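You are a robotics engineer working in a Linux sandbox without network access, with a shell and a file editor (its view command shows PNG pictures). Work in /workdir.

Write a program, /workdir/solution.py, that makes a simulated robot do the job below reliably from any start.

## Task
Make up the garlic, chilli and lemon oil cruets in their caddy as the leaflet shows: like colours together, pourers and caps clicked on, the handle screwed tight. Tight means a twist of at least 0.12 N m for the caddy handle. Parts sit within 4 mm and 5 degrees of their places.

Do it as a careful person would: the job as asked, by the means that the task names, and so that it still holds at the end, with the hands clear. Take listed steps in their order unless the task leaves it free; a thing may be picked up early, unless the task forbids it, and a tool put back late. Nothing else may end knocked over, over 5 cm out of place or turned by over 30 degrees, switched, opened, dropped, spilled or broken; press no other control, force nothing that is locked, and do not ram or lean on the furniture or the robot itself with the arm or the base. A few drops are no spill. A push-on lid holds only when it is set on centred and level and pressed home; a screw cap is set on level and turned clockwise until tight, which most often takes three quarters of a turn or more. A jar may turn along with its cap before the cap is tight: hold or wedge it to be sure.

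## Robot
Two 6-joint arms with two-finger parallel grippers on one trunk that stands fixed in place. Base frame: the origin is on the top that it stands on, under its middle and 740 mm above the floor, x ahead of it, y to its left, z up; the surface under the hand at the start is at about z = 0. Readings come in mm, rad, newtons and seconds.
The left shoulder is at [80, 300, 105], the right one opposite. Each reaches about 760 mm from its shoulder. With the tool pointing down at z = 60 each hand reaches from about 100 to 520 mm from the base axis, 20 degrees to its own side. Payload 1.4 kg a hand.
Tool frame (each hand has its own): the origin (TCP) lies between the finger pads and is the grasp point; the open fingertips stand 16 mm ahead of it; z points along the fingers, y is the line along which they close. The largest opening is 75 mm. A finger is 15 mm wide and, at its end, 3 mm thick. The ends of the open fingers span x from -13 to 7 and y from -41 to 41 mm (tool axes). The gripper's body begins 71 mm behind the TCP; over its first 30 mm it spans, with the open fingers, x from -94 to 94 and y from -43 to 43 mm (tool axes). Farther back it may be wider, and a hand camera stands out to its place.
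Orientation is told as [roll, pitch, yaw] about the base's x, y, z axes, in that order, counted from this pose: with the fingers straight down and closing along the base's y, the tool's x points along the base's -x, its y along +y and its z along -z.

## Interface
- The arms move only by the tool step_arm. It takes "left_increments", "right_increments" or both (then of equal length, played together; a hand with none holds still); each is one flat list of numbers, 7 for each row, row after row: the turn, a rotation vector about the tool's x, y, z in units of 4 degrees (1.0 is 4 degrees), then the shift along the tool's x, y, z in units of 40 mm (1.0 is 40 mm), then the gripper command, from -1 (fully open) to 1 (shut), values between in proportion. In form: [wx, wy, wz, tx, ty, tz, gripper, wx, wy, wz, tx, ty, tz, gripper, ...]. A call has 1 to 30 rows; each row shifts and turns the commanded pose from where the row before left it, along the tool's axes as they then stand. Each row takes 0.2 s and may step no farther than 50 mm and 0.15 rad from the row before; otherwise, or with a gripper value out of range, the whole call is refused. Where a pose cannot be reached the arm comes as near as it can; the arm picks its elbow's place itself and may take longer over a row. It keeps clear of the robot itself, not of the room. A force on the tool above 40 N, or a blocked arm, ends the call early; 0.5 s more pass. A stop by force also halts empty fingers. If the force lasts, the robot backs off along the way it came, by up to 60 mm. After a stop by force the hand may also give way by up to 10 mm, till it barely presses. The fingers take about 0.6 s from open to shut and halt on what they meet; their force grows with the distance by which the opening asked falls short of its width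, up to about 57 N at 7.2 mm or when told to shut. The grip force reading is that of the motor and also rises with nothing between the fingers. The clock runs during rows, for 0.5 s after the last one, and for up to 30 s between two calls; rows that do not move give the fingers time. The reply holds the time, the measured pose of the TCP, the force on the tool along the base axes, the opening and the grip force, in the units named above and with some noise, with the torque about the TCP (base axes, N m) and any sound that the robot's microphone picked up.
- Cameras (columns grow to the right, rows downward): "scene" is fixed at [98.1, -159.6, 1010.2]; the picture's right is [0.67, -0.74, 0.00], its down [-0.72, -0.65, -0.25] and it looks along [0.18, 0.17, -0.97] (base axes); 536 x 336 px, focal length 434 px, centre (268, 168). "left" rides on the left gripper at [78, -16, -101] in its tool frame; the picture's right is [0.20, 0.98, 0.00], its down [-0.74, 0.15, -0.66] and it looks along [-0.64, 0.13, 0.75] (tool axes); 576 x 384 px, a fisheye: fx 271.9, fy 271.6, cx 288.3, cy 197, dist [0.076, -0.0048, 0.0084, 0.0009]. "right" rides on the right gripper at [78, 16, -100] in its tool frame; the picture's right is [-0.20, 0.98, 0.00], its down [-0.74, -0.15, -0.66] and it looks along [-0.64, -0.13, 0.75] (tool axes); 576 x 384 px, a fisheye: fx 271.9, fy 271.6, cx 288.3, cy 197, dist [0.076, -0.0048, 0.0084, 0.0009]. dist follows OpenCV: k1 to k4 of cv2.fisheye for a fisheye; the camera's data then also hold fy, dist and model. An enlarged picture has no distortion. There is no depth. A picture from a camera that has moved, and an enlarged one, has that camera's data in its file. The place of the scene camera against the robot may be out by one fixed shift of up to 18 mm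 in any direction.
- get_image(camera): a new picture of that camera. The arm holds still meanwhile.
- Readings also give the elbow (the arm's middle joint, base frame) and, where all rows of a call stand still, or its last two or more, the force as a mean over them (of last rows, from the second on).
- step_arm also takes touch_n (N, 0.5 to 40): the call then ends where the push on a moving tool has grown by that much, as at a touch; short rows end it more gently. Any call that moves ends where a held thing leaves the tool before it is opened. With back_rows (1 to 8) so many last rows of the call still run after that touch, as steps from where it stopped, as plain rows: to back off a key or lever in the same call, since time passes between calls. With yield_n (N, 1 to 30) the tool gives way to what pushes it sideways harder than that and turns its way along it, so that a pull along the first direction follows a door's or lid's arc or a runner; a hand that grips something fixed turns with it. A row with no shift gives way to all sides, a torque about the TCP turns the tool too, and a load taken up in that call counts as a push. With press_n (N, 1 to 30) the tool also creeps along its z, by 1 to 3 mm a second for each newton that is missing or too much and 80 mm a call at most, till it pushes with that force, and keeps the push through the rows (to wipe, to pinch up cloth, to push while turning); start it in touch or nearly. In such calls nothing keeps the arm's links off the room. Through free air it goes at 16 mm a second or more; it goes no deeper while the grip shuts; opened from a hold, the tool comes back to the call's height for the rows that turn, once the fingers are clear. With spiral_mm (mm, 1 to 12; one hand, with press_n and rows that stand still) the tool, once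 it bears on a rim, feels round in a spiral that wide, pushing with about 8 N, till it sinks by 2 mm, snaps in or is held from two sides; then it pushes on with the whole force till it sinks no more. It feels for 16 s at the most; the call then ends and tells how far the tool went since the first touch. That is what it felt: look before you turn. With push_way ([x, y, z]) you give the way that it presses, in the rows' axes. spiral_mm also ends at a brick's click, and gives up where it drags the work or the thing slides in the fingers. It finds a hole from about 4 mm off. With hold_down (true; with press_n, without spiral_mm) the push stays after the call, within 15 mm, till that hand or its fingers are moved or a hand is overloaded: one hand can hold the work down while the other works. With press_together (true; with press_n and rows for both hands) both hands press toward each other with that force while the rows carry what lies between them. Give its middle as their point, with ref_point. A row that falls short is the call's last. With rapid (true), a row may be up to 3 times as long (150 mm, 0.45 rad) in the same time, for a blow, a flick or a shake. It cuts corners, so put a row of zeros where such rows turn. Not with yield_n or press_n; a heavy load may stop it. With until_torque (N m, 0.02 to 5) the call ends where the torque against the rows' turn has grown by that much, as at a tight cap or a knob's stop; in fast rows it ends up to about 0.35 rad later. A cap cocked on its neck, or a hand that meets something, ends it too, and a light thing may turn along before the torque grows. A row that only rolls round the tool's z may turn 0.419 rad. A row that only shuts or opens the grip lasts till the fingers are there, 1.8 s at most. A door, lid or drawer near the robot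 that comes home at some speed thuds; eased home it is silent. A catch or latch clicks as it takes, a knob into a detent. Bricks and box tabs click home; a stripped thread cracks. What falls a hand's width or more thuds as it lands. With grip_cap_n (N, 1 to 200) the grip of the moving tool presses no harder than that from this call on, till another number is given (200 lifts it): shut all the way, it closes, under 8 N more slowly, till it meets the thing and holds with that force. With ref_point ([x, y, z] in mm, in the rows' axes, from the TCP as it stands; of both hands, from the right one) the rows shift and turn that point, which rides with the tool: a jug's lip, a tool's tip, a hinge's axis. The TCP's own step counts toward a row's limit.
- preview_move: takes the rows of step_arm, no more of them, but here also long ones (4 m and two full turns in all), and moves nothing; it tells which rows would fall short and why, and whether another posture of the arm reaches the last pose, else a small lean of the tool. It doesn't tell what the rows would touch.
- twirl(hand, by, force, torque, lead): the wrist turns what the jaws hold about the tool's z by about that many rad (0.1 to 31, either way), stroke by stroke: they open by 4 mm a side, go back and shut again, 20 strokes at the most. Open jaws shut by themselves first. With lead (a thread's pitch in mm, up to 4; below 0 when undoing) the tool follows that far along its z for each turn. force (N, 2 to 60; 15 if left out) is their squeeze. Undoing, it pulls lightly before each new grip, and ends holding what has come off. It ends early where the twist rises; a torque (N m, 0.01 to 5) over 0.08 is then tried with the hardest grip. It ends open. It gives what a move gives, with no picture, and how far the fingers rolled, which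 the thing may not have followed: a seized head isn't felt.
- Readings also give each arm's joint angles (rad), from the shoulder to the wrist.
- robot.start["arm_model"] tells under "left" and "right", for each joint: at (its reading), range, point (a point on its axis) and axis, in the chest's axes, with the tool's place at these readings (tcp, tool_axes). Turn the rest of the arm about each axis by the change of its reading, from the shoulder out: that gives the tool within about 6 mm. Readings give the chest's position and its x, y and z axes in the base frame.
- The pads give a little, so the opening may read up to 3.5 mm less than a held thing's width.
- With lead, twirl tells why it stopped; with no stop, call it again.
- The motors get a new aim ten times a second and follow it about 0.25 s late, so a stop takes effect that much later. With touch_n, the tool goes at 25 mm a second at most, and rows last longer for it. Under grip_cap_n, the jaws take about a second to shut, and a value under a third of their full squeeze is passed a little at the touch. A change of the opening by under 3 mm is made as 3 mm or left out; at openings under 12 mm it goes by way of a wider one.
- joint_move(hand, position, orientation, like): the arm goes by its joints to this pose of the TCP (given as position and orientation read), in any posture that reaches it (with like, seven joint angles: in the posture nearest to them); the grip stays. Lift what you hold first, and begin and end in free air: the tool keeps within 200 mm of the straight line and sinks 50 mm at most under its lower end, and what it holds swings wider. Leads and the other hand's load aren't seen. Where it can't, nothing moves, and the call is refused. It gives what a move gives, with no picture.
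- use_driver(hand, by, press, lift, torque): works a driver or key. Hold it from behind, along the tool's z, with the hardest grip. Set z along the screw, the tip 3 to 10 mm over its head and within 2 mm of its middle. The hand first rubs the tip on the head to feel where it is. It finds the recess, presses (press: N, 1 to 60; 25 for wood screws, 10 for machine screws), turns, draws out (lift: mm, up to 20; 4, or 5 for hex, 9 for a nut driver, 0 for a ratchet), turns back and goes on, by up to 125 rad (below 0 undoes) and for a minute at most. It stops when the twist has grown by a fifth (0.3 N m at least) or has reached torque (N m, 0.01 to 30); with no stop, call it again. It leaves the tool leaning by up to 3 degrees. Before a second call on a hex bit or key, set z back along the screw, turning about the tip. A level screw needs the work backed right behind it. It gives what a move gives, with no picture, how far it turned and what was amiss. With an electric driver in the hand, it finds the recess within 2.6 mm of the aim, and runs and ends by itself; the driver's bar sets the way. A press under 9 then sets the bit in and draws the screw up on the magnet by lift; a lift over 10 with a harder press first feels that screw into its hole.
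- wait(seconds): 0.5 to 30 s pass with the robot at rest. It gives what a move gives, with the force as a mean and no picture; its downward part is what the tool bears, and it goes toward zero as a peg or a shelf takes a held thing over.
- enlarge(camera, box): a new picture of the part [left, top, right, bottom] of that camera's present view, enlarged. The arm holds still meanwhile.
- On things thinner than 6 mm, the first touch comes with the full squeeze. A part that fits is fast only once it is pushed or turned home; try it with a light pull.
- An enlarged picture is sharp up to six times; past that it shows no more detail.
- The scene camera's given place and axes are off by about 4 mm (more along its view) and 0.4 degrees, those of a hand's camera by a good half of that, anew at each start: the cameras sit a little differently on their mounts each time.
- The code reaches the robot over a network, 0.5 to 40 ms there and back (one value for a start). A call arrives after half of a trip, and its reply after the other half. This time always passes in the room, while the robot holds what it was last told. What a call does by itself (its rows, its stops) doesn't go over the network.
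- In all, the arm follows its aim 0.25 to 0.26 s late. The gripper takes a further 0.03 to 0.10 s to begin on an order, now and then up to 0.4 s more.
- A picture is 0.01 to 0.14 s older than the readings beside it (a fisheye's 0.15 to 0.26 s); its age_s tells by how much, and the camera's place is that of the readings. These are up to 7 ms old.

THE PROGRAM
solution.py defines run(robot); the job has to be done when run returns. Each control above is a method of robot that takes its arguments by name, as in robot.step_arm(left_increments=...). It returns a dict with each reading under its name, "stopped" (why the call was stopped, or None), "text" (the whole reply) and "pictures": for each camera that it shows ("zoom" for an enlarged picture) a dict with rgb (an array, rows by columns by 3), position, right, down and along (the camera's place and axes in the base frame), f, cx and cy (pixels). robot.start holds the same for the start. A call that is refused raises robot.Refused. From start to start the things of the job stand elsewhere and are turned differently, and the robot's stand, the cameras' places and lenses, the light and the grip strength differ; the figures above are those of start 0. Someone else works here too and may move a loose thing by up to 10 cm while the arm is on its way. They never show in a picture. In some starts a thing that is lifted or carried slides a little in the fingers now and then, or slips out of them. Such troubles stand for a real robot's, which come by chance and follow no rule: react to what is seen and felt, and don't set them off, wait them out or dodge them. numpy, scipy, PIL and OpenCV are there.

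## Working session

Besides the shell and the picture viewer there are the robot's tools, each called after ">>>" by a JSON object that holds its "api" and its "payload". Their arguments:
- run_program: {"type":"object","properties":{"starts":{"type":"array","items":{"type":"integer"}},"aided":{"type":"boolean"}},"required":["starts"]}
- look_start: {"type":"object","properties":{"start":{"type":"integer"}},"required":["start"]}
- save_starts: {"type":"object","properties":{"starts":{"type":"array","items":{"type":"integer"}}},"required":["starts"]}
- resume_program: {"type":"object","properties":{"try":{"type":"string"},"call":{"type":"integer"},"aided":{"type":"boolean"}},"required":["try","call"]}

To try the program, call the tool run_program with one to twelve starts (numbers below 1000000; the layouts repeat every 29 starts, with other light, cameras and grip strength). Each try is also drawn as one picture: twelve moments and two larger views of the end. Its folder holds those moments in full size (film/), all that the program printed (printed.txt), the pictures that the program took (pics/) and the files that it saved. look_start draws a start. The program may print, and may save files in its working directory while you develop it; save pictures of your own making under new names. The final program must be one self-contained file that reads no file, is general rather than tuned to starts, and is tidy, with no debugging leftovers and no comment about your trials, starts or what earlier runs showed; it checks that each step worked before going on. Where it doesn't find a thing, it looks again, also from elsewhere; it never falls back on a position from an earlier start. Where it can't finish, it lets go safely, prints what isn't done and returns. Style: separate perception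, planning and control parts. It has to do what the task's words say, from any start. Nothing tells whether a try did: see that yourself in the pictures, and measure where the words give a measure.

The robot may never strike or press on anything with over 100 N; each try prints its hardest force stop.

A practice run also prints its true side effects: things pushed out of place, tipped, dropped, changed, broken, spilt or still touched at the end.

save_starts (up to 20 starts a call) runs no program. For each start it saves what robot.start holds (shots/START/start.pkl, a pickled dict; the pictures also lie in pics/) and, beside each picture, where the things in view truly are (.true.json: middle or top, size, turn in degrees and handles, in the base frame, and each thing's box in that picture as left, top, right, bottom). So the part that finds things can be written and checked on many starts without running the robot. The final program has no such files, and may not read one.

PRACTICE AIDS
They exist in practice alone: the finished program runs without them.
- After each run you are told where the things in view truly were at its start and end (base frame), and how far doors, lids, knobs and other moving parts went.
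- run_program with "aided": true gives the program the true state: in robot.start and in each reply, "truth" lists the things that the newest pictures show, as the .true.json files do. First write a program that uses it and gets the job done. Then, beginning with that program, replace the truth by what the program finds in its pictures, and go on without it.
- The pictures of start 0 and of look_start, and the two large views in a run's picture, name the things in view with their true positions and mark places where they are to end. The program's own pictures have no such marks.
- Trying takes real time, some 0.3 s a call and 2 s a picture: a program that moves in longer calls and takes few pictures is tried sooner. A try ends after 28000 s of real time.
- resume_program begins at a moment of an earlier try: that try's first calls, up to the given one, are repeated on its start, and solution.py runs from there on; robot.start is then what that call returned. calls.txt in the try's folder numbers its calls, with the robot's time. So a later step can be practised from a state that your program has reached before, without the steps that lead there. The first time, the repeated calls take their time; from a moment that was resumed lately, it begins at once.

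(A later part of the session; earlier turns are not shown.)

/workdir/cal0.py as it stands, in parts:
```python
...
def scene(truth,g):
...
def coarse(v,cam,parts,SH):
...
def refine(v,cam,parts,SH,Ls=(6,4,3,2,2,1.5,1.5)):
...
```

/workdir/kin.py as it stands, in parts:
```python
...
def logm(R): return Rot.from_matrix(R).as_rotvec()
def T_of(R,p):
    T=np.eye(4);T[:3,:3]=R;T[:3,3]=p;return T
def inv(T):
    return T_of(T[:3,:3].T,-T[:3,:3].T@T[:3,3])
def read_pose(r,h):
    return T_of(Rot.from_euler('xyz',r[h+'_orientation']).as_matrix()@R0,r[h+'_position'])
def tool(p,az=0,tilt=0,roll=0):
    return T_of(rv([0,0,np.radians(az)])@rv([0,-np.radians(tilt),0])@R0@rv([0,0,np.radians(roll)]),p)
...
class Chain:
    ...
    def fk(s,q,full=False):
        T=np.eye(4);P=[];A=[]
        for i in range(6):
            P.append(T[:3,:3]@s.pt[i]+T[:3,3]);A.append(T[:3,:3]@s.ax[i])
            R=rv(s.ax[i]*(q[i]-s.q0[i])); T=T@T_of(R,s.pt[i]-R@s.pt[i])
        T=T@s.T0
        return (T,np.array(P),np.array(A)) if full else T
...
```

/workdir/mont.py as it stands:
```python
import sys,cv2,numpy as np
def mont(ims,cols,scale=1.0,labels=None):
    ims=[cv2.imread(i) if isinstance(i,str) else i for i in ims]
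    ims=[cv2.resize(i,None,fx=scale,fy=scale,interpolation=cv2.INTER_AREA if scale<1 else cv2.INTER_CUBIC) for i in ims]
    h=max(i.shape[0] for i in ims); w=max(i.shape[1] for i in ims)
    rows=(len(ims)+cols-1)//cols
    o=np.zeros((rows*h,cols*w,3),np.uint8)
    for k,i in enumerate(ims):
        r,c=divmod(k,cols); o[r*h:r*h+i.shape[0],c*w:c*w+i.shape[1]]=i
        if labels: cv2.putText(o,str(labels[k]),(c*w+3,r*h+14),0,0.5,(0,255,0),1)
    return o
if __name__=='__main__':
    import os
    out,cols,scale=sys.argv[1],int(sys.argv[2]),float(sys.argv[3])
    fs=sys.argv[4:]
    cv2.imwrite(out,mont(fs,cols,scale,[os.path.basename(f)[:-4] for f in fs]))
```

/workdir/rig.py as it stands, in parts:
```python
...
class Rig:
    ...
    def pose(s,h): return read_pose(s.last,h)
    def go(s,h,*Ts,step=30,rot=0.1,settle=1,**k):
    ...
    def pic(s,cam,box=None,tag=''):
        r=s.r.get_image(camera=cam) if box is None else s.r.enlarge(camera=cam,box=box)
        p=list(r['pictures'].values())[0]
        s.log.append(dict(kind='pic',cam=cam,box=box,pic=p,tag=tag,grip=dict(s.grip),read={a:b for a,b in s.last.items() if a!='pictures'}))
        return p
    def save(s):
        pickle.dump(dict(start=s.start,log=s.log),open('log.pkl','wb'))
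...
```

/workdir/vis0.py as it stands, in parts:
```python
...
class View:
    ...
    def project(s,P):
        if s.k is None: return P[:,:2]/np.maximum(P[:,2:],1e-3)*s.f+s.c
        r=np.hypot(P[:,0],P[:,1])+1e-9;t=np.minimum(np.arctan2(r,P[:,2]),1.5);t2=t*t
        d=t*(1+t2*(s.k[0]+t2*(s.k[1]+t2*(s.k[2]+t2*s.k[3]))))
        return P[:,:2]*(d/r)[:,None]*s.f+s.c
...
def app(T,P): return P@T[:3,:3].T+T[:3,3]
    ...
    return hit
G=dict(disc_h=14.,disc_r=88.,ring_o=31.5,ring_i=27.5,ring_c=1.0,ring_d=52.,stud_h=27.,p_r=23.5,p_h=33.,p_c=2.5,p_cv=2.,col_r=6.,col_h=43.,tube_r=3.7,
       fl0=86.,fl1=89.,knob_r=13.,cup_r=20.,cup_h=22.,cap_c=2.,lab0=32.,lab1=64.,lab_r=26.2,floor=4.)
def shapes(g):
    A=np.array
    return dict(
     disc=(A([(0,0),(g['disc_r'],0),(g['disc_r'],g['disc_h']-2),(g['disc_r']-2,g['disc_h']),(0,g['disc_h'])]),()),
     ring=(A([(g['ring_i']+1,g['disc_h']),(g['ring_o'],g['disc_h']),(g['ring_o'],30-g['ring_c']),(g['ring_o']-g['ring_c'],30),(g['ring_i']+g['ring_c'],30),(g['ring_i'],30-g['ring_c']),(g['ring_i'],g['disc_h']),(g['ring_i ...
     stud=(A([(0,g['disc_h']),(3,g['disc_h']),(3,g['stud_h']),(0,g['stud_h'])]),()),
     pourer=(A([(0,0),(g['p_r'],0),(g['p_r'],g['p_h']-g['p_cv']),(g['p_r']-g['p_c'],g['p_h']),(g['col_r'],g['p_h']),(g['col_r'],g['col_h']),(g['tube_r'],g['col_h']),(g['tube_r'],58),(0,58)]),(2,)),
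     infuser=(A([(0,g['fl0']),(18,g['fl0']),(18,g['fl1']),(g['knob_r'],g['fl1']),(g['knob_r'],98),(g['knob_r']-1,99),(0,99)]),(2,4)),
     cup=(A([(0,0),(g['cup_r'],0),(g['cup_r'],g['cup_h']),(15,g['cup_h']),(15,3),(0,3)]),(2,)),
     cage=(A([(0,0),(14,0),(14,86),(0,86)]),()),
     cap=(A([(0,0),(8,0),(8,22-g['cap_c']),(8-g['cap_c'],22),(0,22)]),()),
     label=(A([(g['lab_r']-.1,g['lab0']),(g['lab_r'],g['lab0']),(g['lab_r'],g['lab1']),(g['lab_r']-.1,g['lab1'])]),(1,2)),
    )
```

View /workdir/view/a.png

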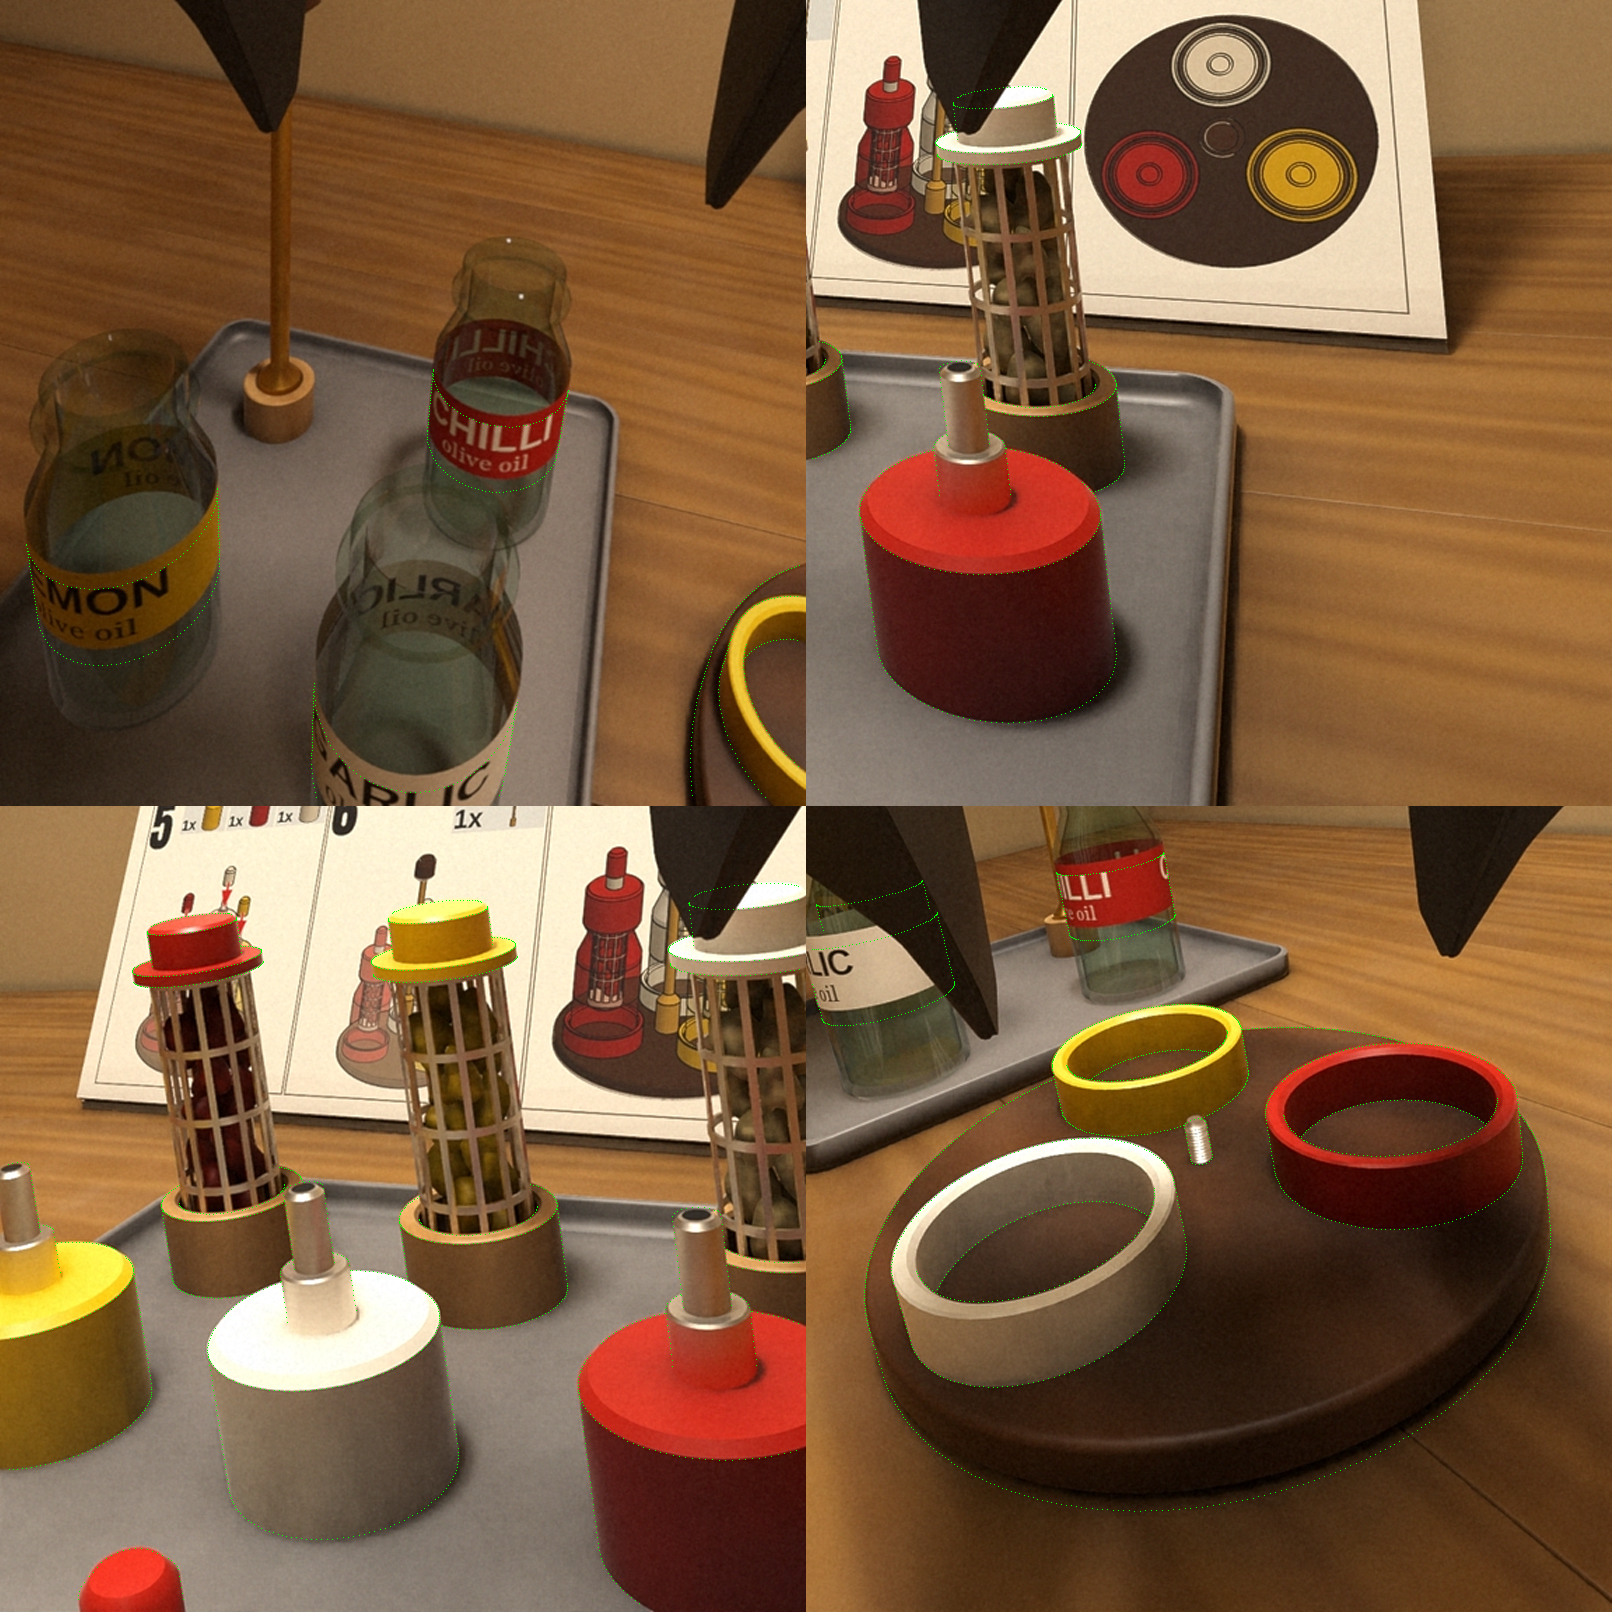

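```bash
cd /workdir; sed -i "s/disc=(A(\[(0,0),(g\['disc_r'\],0),/disc=(A([(0,0),(g['disc_r']-3,0),(g['disc_r'],g['disc_b']),/; s/lab0=32.,lab1=64./lab0=40.,lab1=70.,disc_b=2.5/; s/stud_h=27./stud_h=25./; s/ring_i=27.5/ring_i=26.8/; s/p_h=33./p_h=31./" vis0.py; python3 cal1.py | tail -1
cat > cal2.py <<'E'
from cal0 import *
from scipy.optimize import least_squares
g,cams=pickle.load(open('cal1.pkl','rb'))
def grav(ch,q):
    T,P,A=ch.fk(q,True)
    coms=[(P[1]+P[2])/2,(P[2]+P[3])/2,(P[3]+P[4])/2,T[:3,3]-100*T[:3,2]];m=[1.2,.9,.6,1.0];first=[1,2,3,5]
    tau=np.zeros(6)
    for c,mm,f in zip(coms,m,first):
        for j in range(f+1): tau[j]+=np.cross((c-P[j])/1000,[0,0,-9.81*mm])@A[j]
    return tau
for st in(4,21):
    D=pickle.load(open(f'runs/006_start{st}/log.pkl','rb'));P=[e for e in D['log'] if e['kind']=='pic']
    for h in('left','right'):
        ch=Chain(D['start'],h);rows=[];prev=None;sg=np.zeros(6)
        for i,e in enumerate(P):
            if e['cam']!=h: continue
            q=np.array(e['read'][h+'_joint angles'])[J]
            if prev is not None: sg=np.where(np.abs(q-prev)>.01,np.sign(q-prev),sg)
            prev=q
            if i in(0,20,21,22,43,44,8): continue
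            v=View(e['pic']);T,Pp,A=ch.fk(q,True);c=cams[st,i]
            Jm=np.vstack([np.cross(A,v.pose[:3,3]-Pp).T,A.T]);R=v.pose[:3,:3]
            M=np.block([[R,np.zeros((3,3))],[np.zeros((3,3)),R]])
            y=np.r_[c[:3,3]-v.pose[:3,3],logm(c[:3,:3]@R.T)]
            rows.append((i,Jm,M,y,grav(ch,q),sg.copy()))
        W=np.array([1/.4]*3+[1/.002]*3)
        for name in('off','off+grav','off+grav+sign','off+grav+sign+dir'):
            def A_(r):
                i,Jm,M,y,tau,sg=r;c=[Jm,M]
                if 'grav' in name: c.append(Jm*tau)
                if 'sign' in name: c.append(Jm*np.tanh(tau/.05))
                if 'dir' in name: c.append(Jm*sg)
                return np.hstack(c)
            A=np.vstack([A_(r)*W[:,None] for r in rows]);y=np.concatenate([r[3]*W for r in rows])
            pr=np.r_[[.03]*6,[2]*3,[.004]*3,[.01]*(A.shape[1]-12)]
            x=np.linalg.solve(A.T@A+np.diag(pr**-2.),A.T@y);res=((y-A@x).reshape(-1,6)/W);res[:,3:]*=57.3
            xx=x*57.3;xx[6:9]=x[6:9]
            print(st,h,name,'rms',res.std(0));print('    ',xx.reshape(-1,6).round(2).tolist())
E
python3 cal2.py
```

```text
6 49.28 {'disc_h': 14.0, 'disc_r': 88.1, 'ring_o': 31.5, 'ring_i': 26.8, 'ring_c': 0.7, 'ring_d': 52.0, 'stud_h': 24.4, 'p_r': 23.4, 'p_h': 31.1, 'p_c': 1.9, 'p_cv': 2.1, 'col_r': 6.9, 'col_h': 41.7, 'tube_r': 4.0, 'fl0': 85.0, 'fl1': 88.0, 'knob_r': 12.4, 'cup_r': 19.9, 'cup_h': 21.4, 'cap_c': 2.8, 'lab0': 39.9, 'lab1': 70.0, 'disc_b': 2.0, 'lab_r': 26.1, 'floor': 3.9, 'cx4': 0.0, 'cy4': -0.0, 'cyaw4': -0.2, 'cx21': 0.0, 'cy21': 0.1, 'cyaw21': -0.4}
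4 left off rms [0.89 1.1  2.49 0.17 0.18 0.17]
     [[0.21, 1.28, -0.41, 1.18, 2.28, 0.72], [0.13, -1.07, -3.54, 0.62, 0.01, -0.06]]
4 left off+grav rms [0.85 0.9  0.83 0.19 0.21 0.17]
     [[0.19, 1.52, -9.83, 2.28, 2.25, 0.72], [0.28, -4.26, -2.04, 0.4, -0.02, -0.05], [0.0, 0.04, 1.6, -0.87, -0.01, -0.16]]
4 left off+grav+sign rms [0.84 0.9  0.83 0.19 0.21 0.17]
     [[0.19, 1.33, -8.91, 2.24, 2.25, 0.72], [0.28, -4.29, -2.13, 0.47, -0.01, -0.04], [0.0, 0.04, 1.62, -0.94, -0.38, 0.0], [0.0, 0.15, -0.99, 0.03, 0.14, -0.05]]
4 left off+grav+sign+dir rms [0.85 0.86 0.75 0.18 0.2  0.11]
     [[0.24, 1.49, -7.75, 1.89, 2.31, 0.73], [0.18, -2.97, -3.12, 0.42, -0.05, -0.07], [0.0, 0.02, 1.44, -1.08, -0.3, -0.03], [0.0, 0.17, -0.86, 0.08, 0.11, -0.16], [-0.11, -0.08, -0.11, 0.03, -0.02, -0.08]]
4 right off rms [1.08 1.25 0.97 0.36 0.21 0.19]
     [[0.36, 0.31, -0.1, -0.6, -0.21, -0.05], [2.33, -3.53, -3.15, -0.58, -0.16, -0.25]]
4 right off+grav rms [0.71 0.9  0.69 0.17 0.19 0.18]
     [[0.31, -0.94, 1.16, -0.54, -0.25, -0.09], [2.8, -3.81, -0.83, -0.35, -0.22, -0.3], [0.0, 0.13, -0.21, 0.52, -0.16, 1.83]]
4 right off+grav+sign rms [0.65 0.86 0.62 0.18 0.15 0.19]
     [[0.37, -0.93, 0.66, -0.55, -0.22, 0.0], [2.47, -4.21, -0.94, -0.23, -0.22, -0.29], [0.0, 0.12, -0.15, 0.56, -0.94, 0.05], [0.0, 0.13, 0.07, 0.0, 0.22, 0.43]]
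4 right off+grav+sign+dir rms [0.52 0.8  0.55 0.18 0.13 0.15]
     [[0.48, -0.92, 0.82, -0.54, -0.21, 0.11], [2.3, -4.16, -0.94, -0.27, -0.17, -0.23], [0.0, 0.12, -0.19, 0.57, -1.22, -0.22], [0.0, 0.14, 0.09, -0.01, 0.15, 0.3], [-0.08, -0.05, -0.02, -0.02, -0.2, -0.19]]
21 left off rms [1.98 2.56 1.21 0.27 0.51 0.47]
     [[-0.69, 0.0, 1.32, 0.0, -0.56, -1.43], [0.94, 2.78, -2.5, 0.39, 0.06, 0.09]]
21 left off+grav rms [2.06 2.42 0.85 0.31 0.45 0.47]
     [[-0.71, -0.01, -3.2, 0.95, -0.59, -1.45], [0.91, 0.41, -0.19, 0.13, 0.04, 0.07], [0.0, 0.03, 0.73, -0.04, -0.76, -0.08]]
21 left off+grav+sign rms [2.08 2.43 0.85 0.3  0.43 0.47]
     [[-0.7, 0.02, -2.91, 1.07, -0.58, -1.44], [0.89, 0.41, 0.11, -0.01, 0.01, 0.05], [0.0, 0.03, 0.73, -0.08, -0.05, 0.14], [0.0, 0.0, -0.32, 0.02, -0.26, -0.04]]
21 left off+grav+sign+dir rms [2.08 2.38 0.87 0.31 0.44 0.39]
     [[-0.65, 0.15, -2.38, 0.82, -0.54, -1.44], [0.93, 0.9, -0.85, 0.05, 0.03, 0.07], [0.0, 0.01, 0.64, -0.14, 0.05, 0.01], [0.0, 0.02, -0.26, 0.03, -0.24, -0.27], [-0.11, -0.06, -0.06, -0.03, -0.1, -0.22]]
21 right off rms [1.51 1.27 2.29 0.29 0.24 0.23]
     [[0.01, 0.64, 0.58, 0.04, 2.32, -3.85], [1.8, 2.31, 1.43, 0.82, -0.2, -0.32]]
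21 right off+grav rms [1.48 1.41 1.06 0.28 0.19 0.23]
     [[0.01, 0.24, -7.38, 0.64, 2.3, -3.84], [1.7, 0.59, 2.6, 1.25, -0.26, -0.37], [0.0, 0.05, 1.39, -0.73, 1.68, 0.63]]
21 right off+grav+sign rms [1.32 1.31 1.1  0.22 0.23 0.22]
     [[0.14, 0.29, -6.74, 0.19, 2.32, -3.72], [1.05, 0.67, 1.15, 1.66, -0.3, -0.38], [0.0, 0.04, 1.41, -1.14, -0.13, -0.75], [0.0, -0.02, -0.75, 0.25, 0.65, 0.29]]
21 right off+grav+sign+dir rms [1.1  1.22 1.11 0.23 0.2  0.2 ]
     [[0.31, 0.42, -6.58, 0.19, 2.44, -3.61], [0.83, 0.93, 0.97, 1.57, -0.29, -0.36], [0.0, 0.03, 1.38, -1.0, 0.67, -1.06], [0.0, -0.01, -0.73, 0.18, 0.43, 0.24], [-0.22, 0.01, 0.04, 0.11, 0.02, -0.1]]
```

```bash
cd /workdir
cat > solution.py <<'E'
import sys
sys.path.insert(0,'/workdir')
from rig import *
from vis0 import View,app
def run(robot):
    g=Rig(robot)
    def zoom(h,p,rad,tag=''):
        v=g.view[h];T=g.pose(h)@g.mount[h];pc=app(inv(T),np.array([p],float));uv=v.project(pc)[0];r=rad/np.linalg.norm(pc)*272
        g.pic(h,box=[int(max(0,uv[0]-r)),int(max(0,uv[1]-r)),int(min(576,uv[0]+r)),int(min(384,uv[1]+r))],tag=tag)
    g.view={h:View(robot.start['pictures'][h]) for h in('left','right')}
    g.mount={h:inv(g.pose(h))@g.view[h].pose for h in('left','right')}
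    try:
        g.go('left',tool([330,170,170],0,0));g.go('right',tool([350,-250,200],20,30),tool([320,-30,200],90,40))
        g.pic('right');zoom('right',[320,170,230],110,'side');zoom('right',[330,170,185],45,'side')
        g.grip['left']=1;g.go('left',settle=5);zoom('right',[330,170,185],45,'side shut')
        g.grip['left']=-1;g.go('left',tool([330,170,170],-90,0));g.pic('right');zoom('right',[330,170,230],110,'back');zoom('right',[330,170,185],50,'back')
        g.grip['left']=0.6;g.go('left',settle=5);zoom('right',[330,170,185],50,'back')
        g.grip['left']=-1;g.go('left',tool([330,170,170],45,0));zoom('right',[330,170,230],110,'front');zoom('right',[330,170,185],50,'front')
        g.go('left',tool([330,170,170],0,0))
        g.go('right',tool([330,-250,160],0,0))
        for h in('left','right'):
            for w in(-1,-.3,.4,1):
                g.grip[h]=w;g.go(h,settle=5);g.pic(h,box=[178,90,398,310],tag=('own',w))
            g.grip[h]=-1;g.go(h,settle=5)
        g.go('right',tool([240,-200,100],35,0));g.pic('right');zoom('right',[235,-206,12],40,'cap')
        g.go('right',tool([235,-206,50],-35,10));g.pic('right');zoom('right',[235,-206,12],30,'cap')
        g.go('right',tool([235,-206,60],55,10));g.pic('right');zoom('right',[235,-206,12],30,'cap')
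        g.go('right',tool([235,-206,60],135,10));g.pic('right');zoom('right',[235,-206,12],30,'cap')
        g.go('right',tool([260,-250,160],30,0))
        g.go('left',tool([330,200,170],30,20),tool([350,260,130],70,45));g.pic('left');zoom('left',[370,337,62],75,'cruet');zoom('left',[370,337,100],40,'neck');zoom('left',[385,435,200],45,'knob');zoom('left',[385,435,25],45,'cup')
        g.go('left',tool([350,270,190],70,40));g.pic('left');zoom('left',[370,337,100],40,'neck');zoom('left',[385,435,200],45,'knob')
        g.go('left',tool([360,330,230],70,35));g.pic('left');zoom('left',[370,337,100],40,'neck');zoom('left',[385,435,205],35,'knob')
    finally: g.save()
E
```

```text
(no output)
```

>>> {"api": "run_program", "payload": {"starts": [4]}}

```text
start 4: the program ran to its end; ended at 69 s after 63 calls; force stops 0; side effects: none; picture: runs/007_start4/film.png
truly, at the start (base frame, mm): cruet caddy middle [294.0, 166.0, 15.0], turned 103.0 degrees; garlic oil cruet middle [258.0, 337.0, 62.0], turned -90.0 degrees; garlic infuser middle [390.0, -180.0, 54.0], turned -90.0 degrees; chilli oil cruet middle [370.0, 337.0, 62.0], turned -90.0 degrees; chilli infuser middle [390.0, -30.0, 54.0], turned -90.0 degrees; lemon oil cruet middle [280.0, 435.0, 62.0], turned -90.0 degrees; lemon infuser middle [390.0, -105.0, 54.0], turned -90.0 degrees; white pourer middle [312.0, -105.0, 33.0], turned -90.0 degrees; white spout cap middle [246.0, -35.0, 15.0], turned -90.0 degrees; red pourer middle [312.0, -183.0, 33.0], turned -90.0 degrees; red spout cap middle [246.0, -105.0, 15.0], turned -90.0 degrees; yellow pourer middle [312.0, -27.0, 33.0], turned -90.0 degrees; yellow spout cap middle [235.0, -206.0, 12.0], turned -35.0 degrees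; caddy handle middle [385.0, 435.0, 114.0], turned -90.0 degrees; cruet tray middle [320.0, 385.0, 13.0], turned -90.0 degrees; pourer tray middle [320.0, -105.0, 13.0], turned -90.0 degrees
truly, at the end (base frame, mm): cruet caddy middle [294.0, 166.0, 15.0], turned 103.0 degrees; garlic oil cruet middle [258.0, 337.0, 62.0], turned -90.0 degrees; garlic infuser middle [390.0, -180.0, 54.0], turned -90.0 degrees; chilli oil cruet middle [370.0, 337.0, 62.0], turned -90.0 degrees; chilli infuser middle [390.0, -30.0, 54.0], turned -90.0 degrees; lemon oil cruet middle [280.0, 435.0, 62.0], turned -90.0 degrees; lemon infuser middle [390.0, -105.0, 54.0], turned -90.0 degrees; white pourer middle [312.0, -105.0, 33.0], turned -90.0 degrees; white spout cap middle [246.0, -35.0, 15.0], turned -90.0 degrees; red pourer middle [312.0, -183.0, 33.0], turned -90.0 degrees; red spout cap middle [246.0, -105.0, 15.0], turned -90.0 degrees; yellow pourer middle [312.0, -27.0, 33.0], turned -90.0 degrees; yellow spout cap middle [271.0, -150.0, 11.0], turned -7.0 degrees; caddy handle middle [385.0, 435.0, 114.0], turned -90.0 degrees; pourer tray middle [320.0, -105.0, 13.0], turned -90.0 degrees; cruet tray middle [320.0, 385.0, 13.0], turned -90.0 degrees
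.5 cmd [330. 170. 170.] err [ 2.4 -0.8 -2.3] [ 0.  -0.3  0.2] F [1.0, 0.0, 0.4] w 0.0
left t 12.5 cmd [330. 170. 170.] err [ 0.3  0.4 -0.8] [0.1 0.3 0.1] F [1.0, -0.6, 0.9] w 75.1
left t 14.5 cmd [330. 170. 170.] err [-0.1  0.5 -0.7] [0.2 0.3 0.2] F [-1.0, 0.5, -0.7] w 14.8
left t 20.0 cmd [330. 170. 170.] err [ 0.5 -1.1  0.1] [ 0.2  0.2 -0.3] F [1.8, -0.5, 1.4] w 75.1
left t 22.4 cmd [330. 170. 170.] err [ 2.7  0.6 -1. ] [-0.3 -0.5  0.3] F [-0.4, 0.5, 0.0] w 75.1
right t 26.6 cmd [ 330. -250.  160.] err [0.7 1.6 0.7] [0.1 0.1 0.3] F [-1.3, -0.3, -0.7] w 75.1
left t 28.1 cmd [330. 170. 170.] err [ 2.7  0.6 -1. ] [-0.3 -0.5  0.3] F [-0.4, 0.7, -1.1] w 75.1
left t 30.1 cmd [330. 170. 170.] err [ 2.8  0.  -1.1] [-0.2 -0.5  0.1] F [0.0, 0.2, 0.9] w 48.8
left t 31.8 cmd [330. 170. 170.] err [ 2.8  0.  -1.1] [-0.3 -0.5  0.1] F [0.1, 0.1, 0.0] w 22.9
left t 33.6 cmd [330. 170. 170.] err [ 2.8 -0.1 -1.1] [-0.3 -0.5  0.1] F [-0.6, -0.2, -0.8] w 0.0
left t 35.8 cmd [330. 170. 170.] err [ 2.8 -0.1 -1.1] [-0.3 -0.5  0.1] F [-0.9, 0.3, 0.2] w 75.1
right t 37.3 cmd [ 330. -250.  160.] err [0.8 1.5 0.8] [0.1 0.  0.3] F [-0.2, 0.3, 0.1] w 75.1
right t 39.0 cmd [ 330. -250.  160.] err [0.9 1.3 0.8] [0.1 0.  0.4] F [-0.4, -0.2, -0.8] w 48.8
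right t 40.8 cmd [ 330. -250.  160.] err [0.8 0.9 0.9] [0.1 0.  0.1] F [0.9, 0.2, -0.2] w 22.9
right t 42.5 cmd [ 330. -250.  160.] err [0.8 0.8 0.9] [0.1 0.  0.3] F [0.3, -0.4, 0.0] w 0.0
right t 44.5 cmd [ 330. -250.  160.] err [0.8 1.2 0.9] [0.1 0.  0.2] F [-0.2, -0.1, -0.3] w 74.7
right t 46.6 cmd [ 240. -200.  100.] err [-1.   0.8 -0.7] [-0.2  0.2 -0.1] F [0.5, 0.7, 0.4] w 74.7
right t 50.0 cmd [ 235. -206.   50.] err [ 0.9 -0.2  0.6] [-0. -0. -0.] F [-0.1, -0.2, -0.8] w 74.7
right t 53.9 cmd [ 235. -206.   60.] err [ 0.6 -1.7 -1.1] [-0.2  0.1 -0.3] F [-2.3, -0.7, -1.2] w 74.7
right t 57.5 cmd [ 235. -206.   60.] err [ 0.7  0.4 -0.8] [ 0.1 -0.1  0.1] F [0.5, 0.2, 0.8] w 74.7
right t 62.1 cmd [ 260. -250.  160.] err [-1.  -0.4 -1.5] [ 0.2 -0.1  0.3] F [-0.5, 0.7, -0.2] w 74.7
left t 66.0 cmd [350. 260. 130.] err [0.5 0.3 1.2] [-0.1 -0.2 -0.1] F [-0.4, 1.1, -0.3] w 75.1
UNREACH left [350. 270. 190.] 1.7999369739551012 [0.357 0.062 1.545 1.536 2.269 1.581]
left t 67.5 cmd [350. 270. 190.] err [ 2.2  2.1 -1.1] [ 0.2 -0.2 -0.2] F [0.0, -0.7, -1.1] w 75.1
UNREACH left [360. 330. 230.] 2.4895209712671478 [0.092 0.055 1.366 1.536 2.159 1.26 ]
left t 68.9 cmd [360. 330. 230.] err [ 1.9  0.9 -0.6] [ 0.  -0.4 -0.3] F [-0.4, -1.4, -0.6] w 75.1
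```

```bash
cd /workdir; cat > showlog.py <<'E'
import pickle,cv2,sys
from mont import mont
L=pickle.load(open(sys.argv[1]+'/log.pkl','rb'))['log']
P=[e for e in L if e['kind']=='pic']
idx=eval(sys.argv[4]) if len(sys.argv)>4 else range(len(P))
cv2.imwrite('view/a.png' if len(sys.argv)<6 else sys.argv[5],mont([P[i]['pic']['rgb'][::-1,::-1,::-1].copy() for i in idx],int(sys.argv[2]),float(sys.argv[3]),[f"{i} {P[i]['tag']}" for i in idx]))
print(len(P))
E
python3 showlog.py runs/007_start4 4 0.7 "[1,2,3,5,6,7,8,9,10,11,12,13]"; python3 showlog.py runs/007_start4 4 0.7 "[19,21,23,25,27,28,29,30,32,33,35,36]" view/b.png
```

```text
37
37
```

View /workdir/view/a.png

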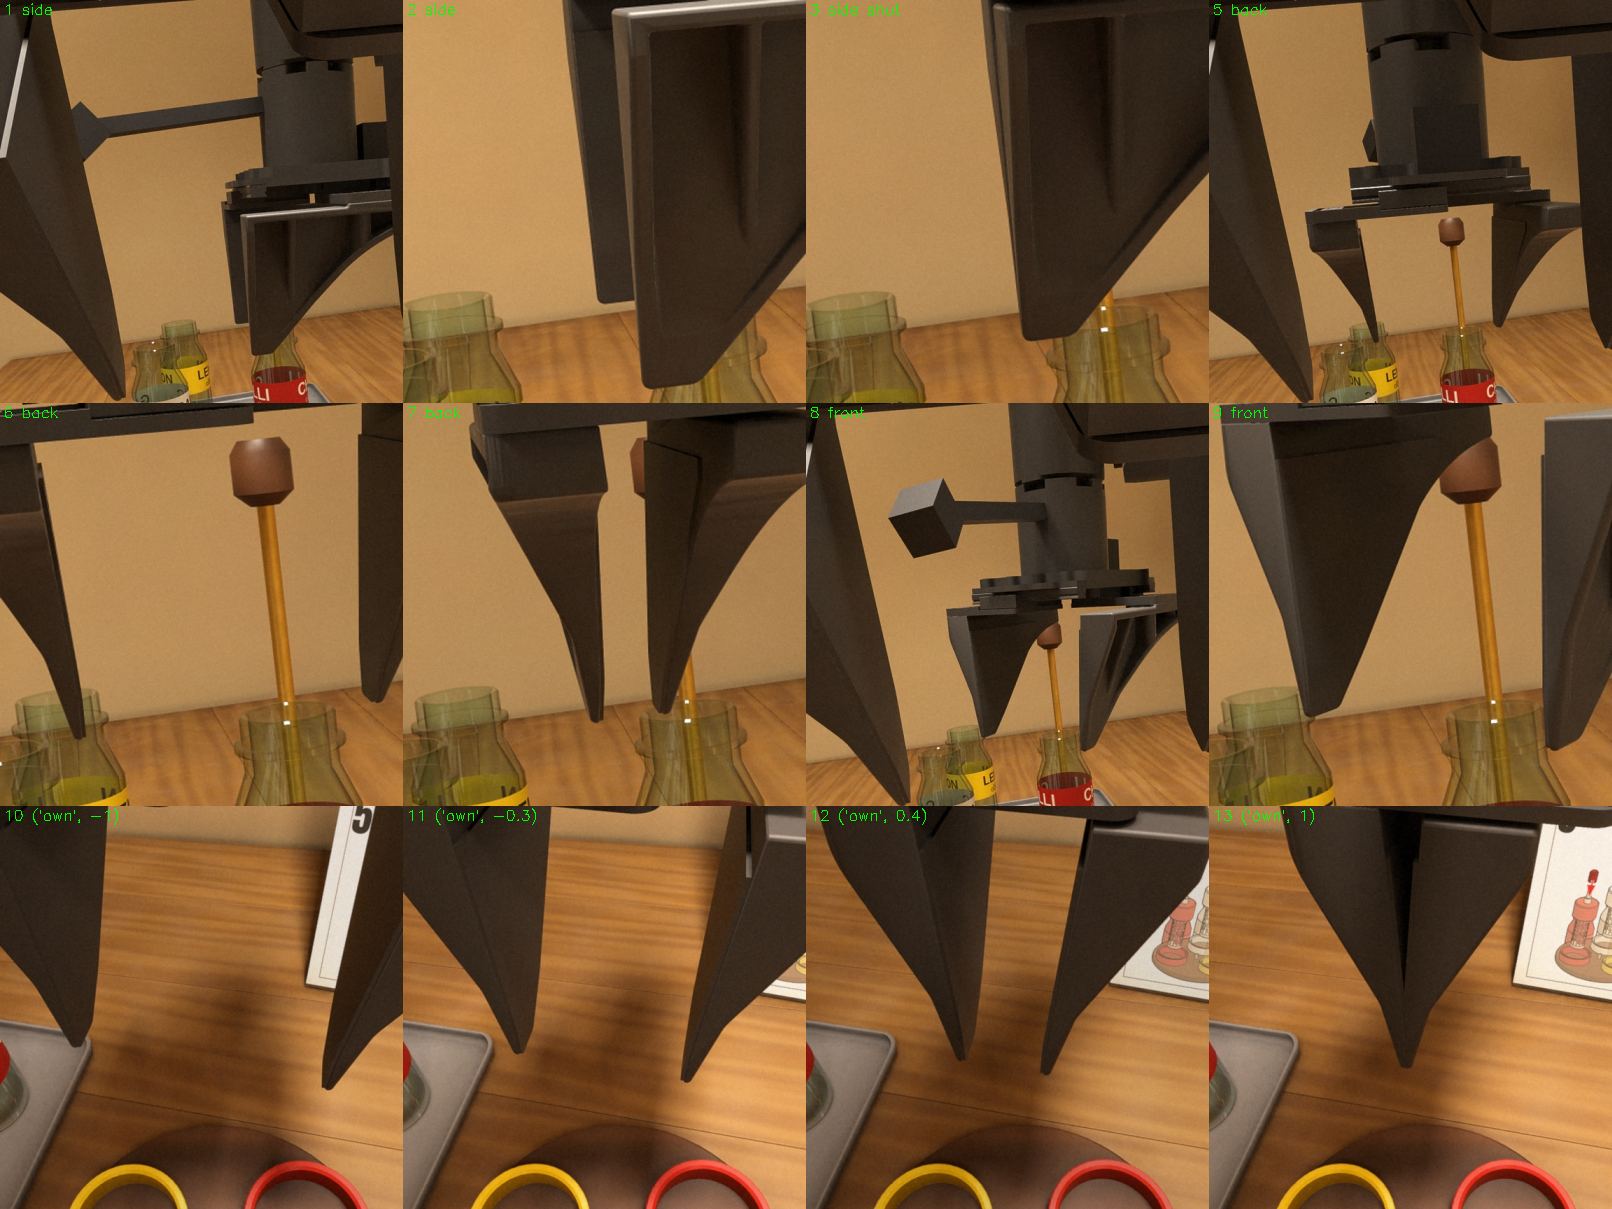

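View /workdir/view/b.png

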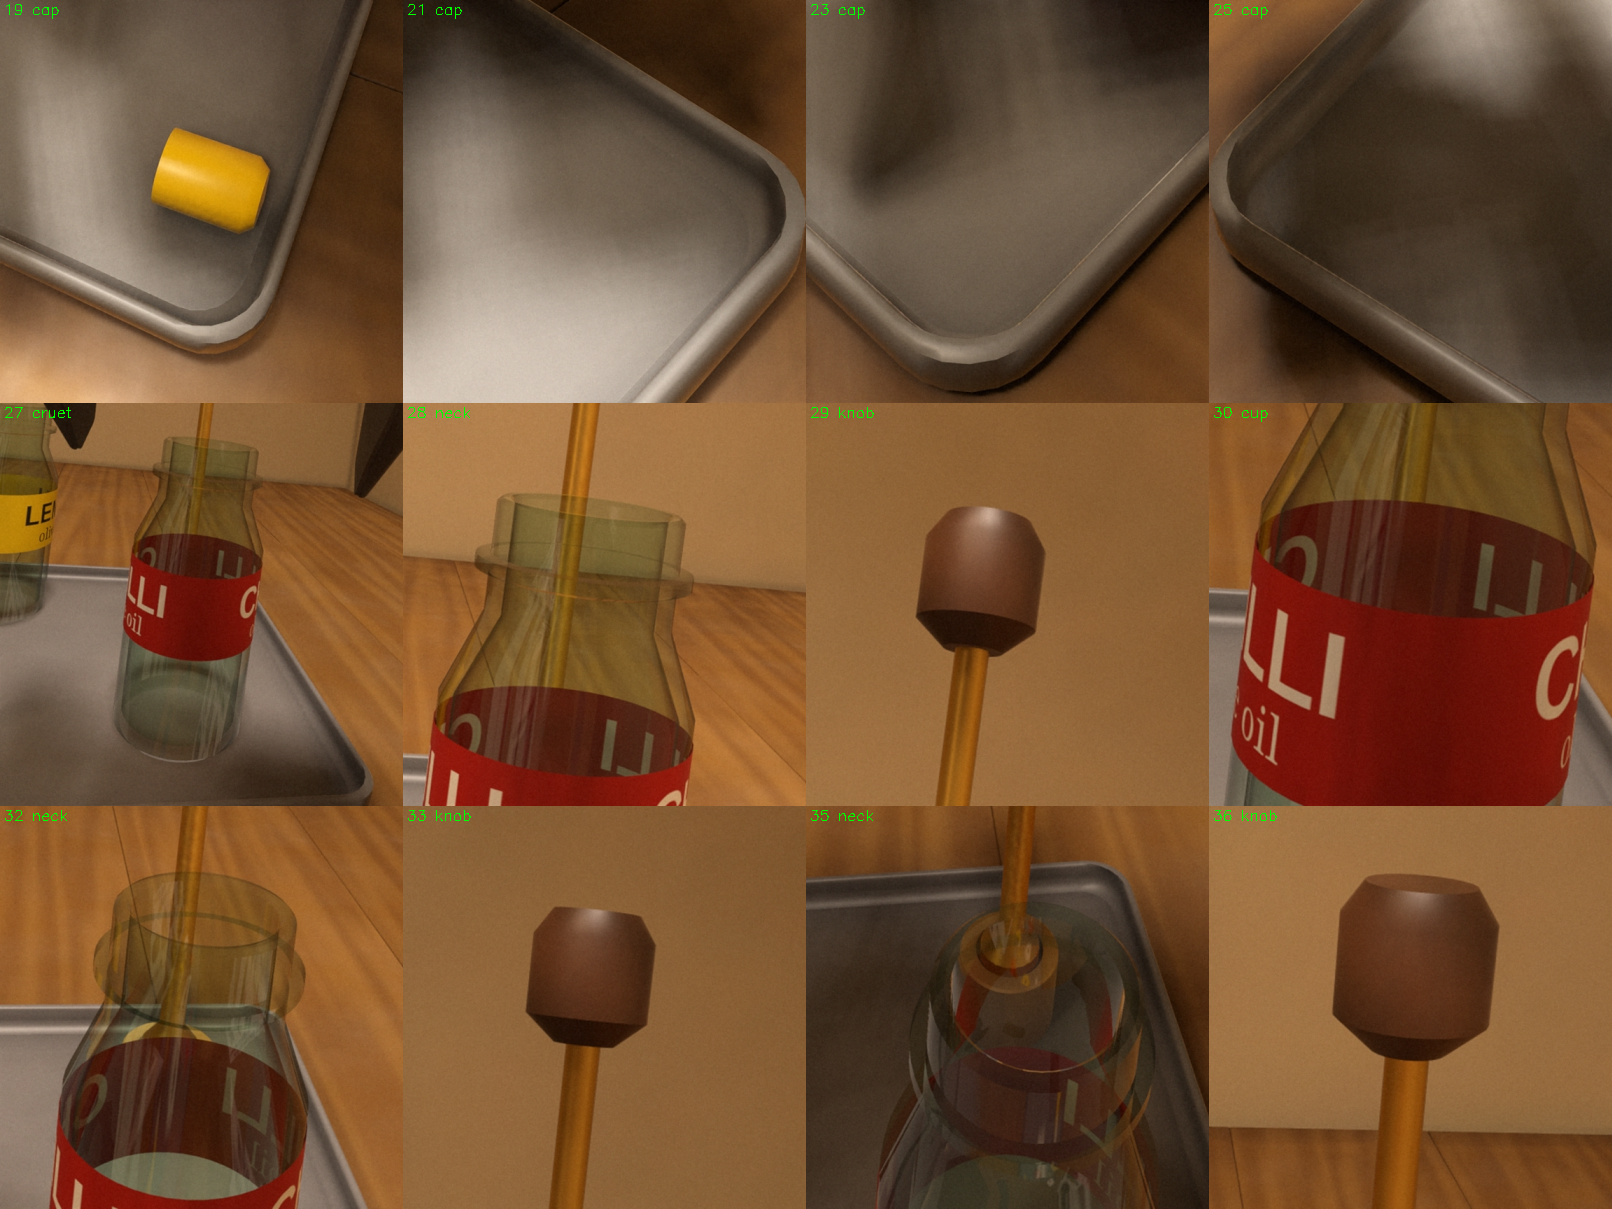

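```bash
cd /workdir; cat > rect.py <<'E'
from cal0 import *
g,_=pickle.load(open('cal1.pkl','rb'));g['floor']=4
D=pickle.load(open('runs/007_start4/log.pkl','rb'));P=[e for e in D['log'] if e['kind']=='pic']
truth=json.load(open('shots/4/pics/000_scene.true.json'))['things'];parts=scene(truth,g);SH=shapes(g)
def rect(v,cam,O,X,Z,xr,zr,sc=5,gain=1.3):
    xs=np.arange(xr[0],xr[1],1/sc);zs=np.arange(zr[1],zr[0],-1/sc)
    Pw=O+xs[None,:,None]*X+zs[:,None,None]*Z;uv=v.project(app(inv(cam),Pw.reshape(-1,3))).reshape(len(zs),len(xs),2).astype(np.float32)
    im=np.clip(cv2.remap(v.rgb[:,:,::-1].copy(),uv[...,0],uv[...,1],cv2.INTER_CUBIC)*gain,0,255).astype(np.uint8)
    for x in range(int(np.ceil(xr[0]/10))*10,xr[1],10):
        for z in range(int(np.ceil(zr[0]/10))*10,zr[1],10):
            p=(int((x-xr[0])*sc),int((zr[1]-z)*sc));cv2.drawMarker(im,p,(0,255,0),0,5)
            if x==int(np.ceil(xr[0]/10))*10 and (sc>3 or z%20==0): cv2.putText(im,str(z),(p[0]+3,p[1]),0,.4,(255,255,255))
        if sc>3 or x%20==0: cv2.putText(im,str(x),(int((x-xr[0])*sc)-8,im.shape[0]-4),0,.4,(255,255,255))
    return im
ims=[]
v=View(P[26]['pic']);s,cam=coarse(v,v.pose,parts,SH);cam,I=refine(v,cam,parts,SH)
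v=View(P[27]['pic']);cam,I=refine(v,cam,parts,SH,(3,2,2,2));print(cam[:3,3]-v.pose[:3,3])
def side(v,cam,O,xr,zr,sc,gain=1.3):
    d=O-cam[:3,3];X=np.cross(d,[0,0,1]);X/=np.linalg.norm(X);return rect(v,cam,O,X,np.array([0,0,1.]),xr,zr,sc,gain)
ims.append(side(v,cam,np.array([370,337,4.]),(-35,35),(-10,125),6,1.6))
ims.append(side(View(P[28]['pic']),cam,np.array([370,337,4.]),(-30,30),(60,125),9))
ims.append(side(View(P[29]['pic']),cam,np.array([385,435,4.]),(-25,25),(170,230),9))
# finger side view
v=View(P[0]['pic']);s,cam=coarse(v,v.pose,parts,SH);cam,I=refine(v,cam,parts,SH);print(cam[:3,3]-v.pose[:3,3])
T=read_pose(P[1]['read'],'left');T=T@T_of(np.eye(3),[0,-37.5,0]);c=T[:3,3]+[0,0,100];R=rv(np.radians([2.6,1.3,.8]));T[:3,:3]=R@T[:3,:3];T[:3,3]=c-R@[0,0,100]
f=rect(View(P[1]['pic']),cam,T[:3,3],T[:3,0],-T[:3,2],(-80,110),(-30,160),3,1.8)
f2=rect(View(P[2]['pic']),cam,T[:3,3],T[:3,0],-T[:3,2],(-50,25),(-25,65),6,2.2)
o=np.zeros((1400,1450,3),np.uint8)
x=0
for i in ims: o[:i.shape[0],x:x+i.shape[1]]=i;x+=i.shape[1]+5
o[820:820+f.shape[0],:f.shape[1]]=f;o[820:820+f2.shape[0],600:600+f2.shape[1]]=f2
cv2.imwrite('view/a.png',o)
E
python3 rect.py
```

```text
[ 4.61 -0.22 -5.75]
[-4.17  1.6  -1.35]
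```

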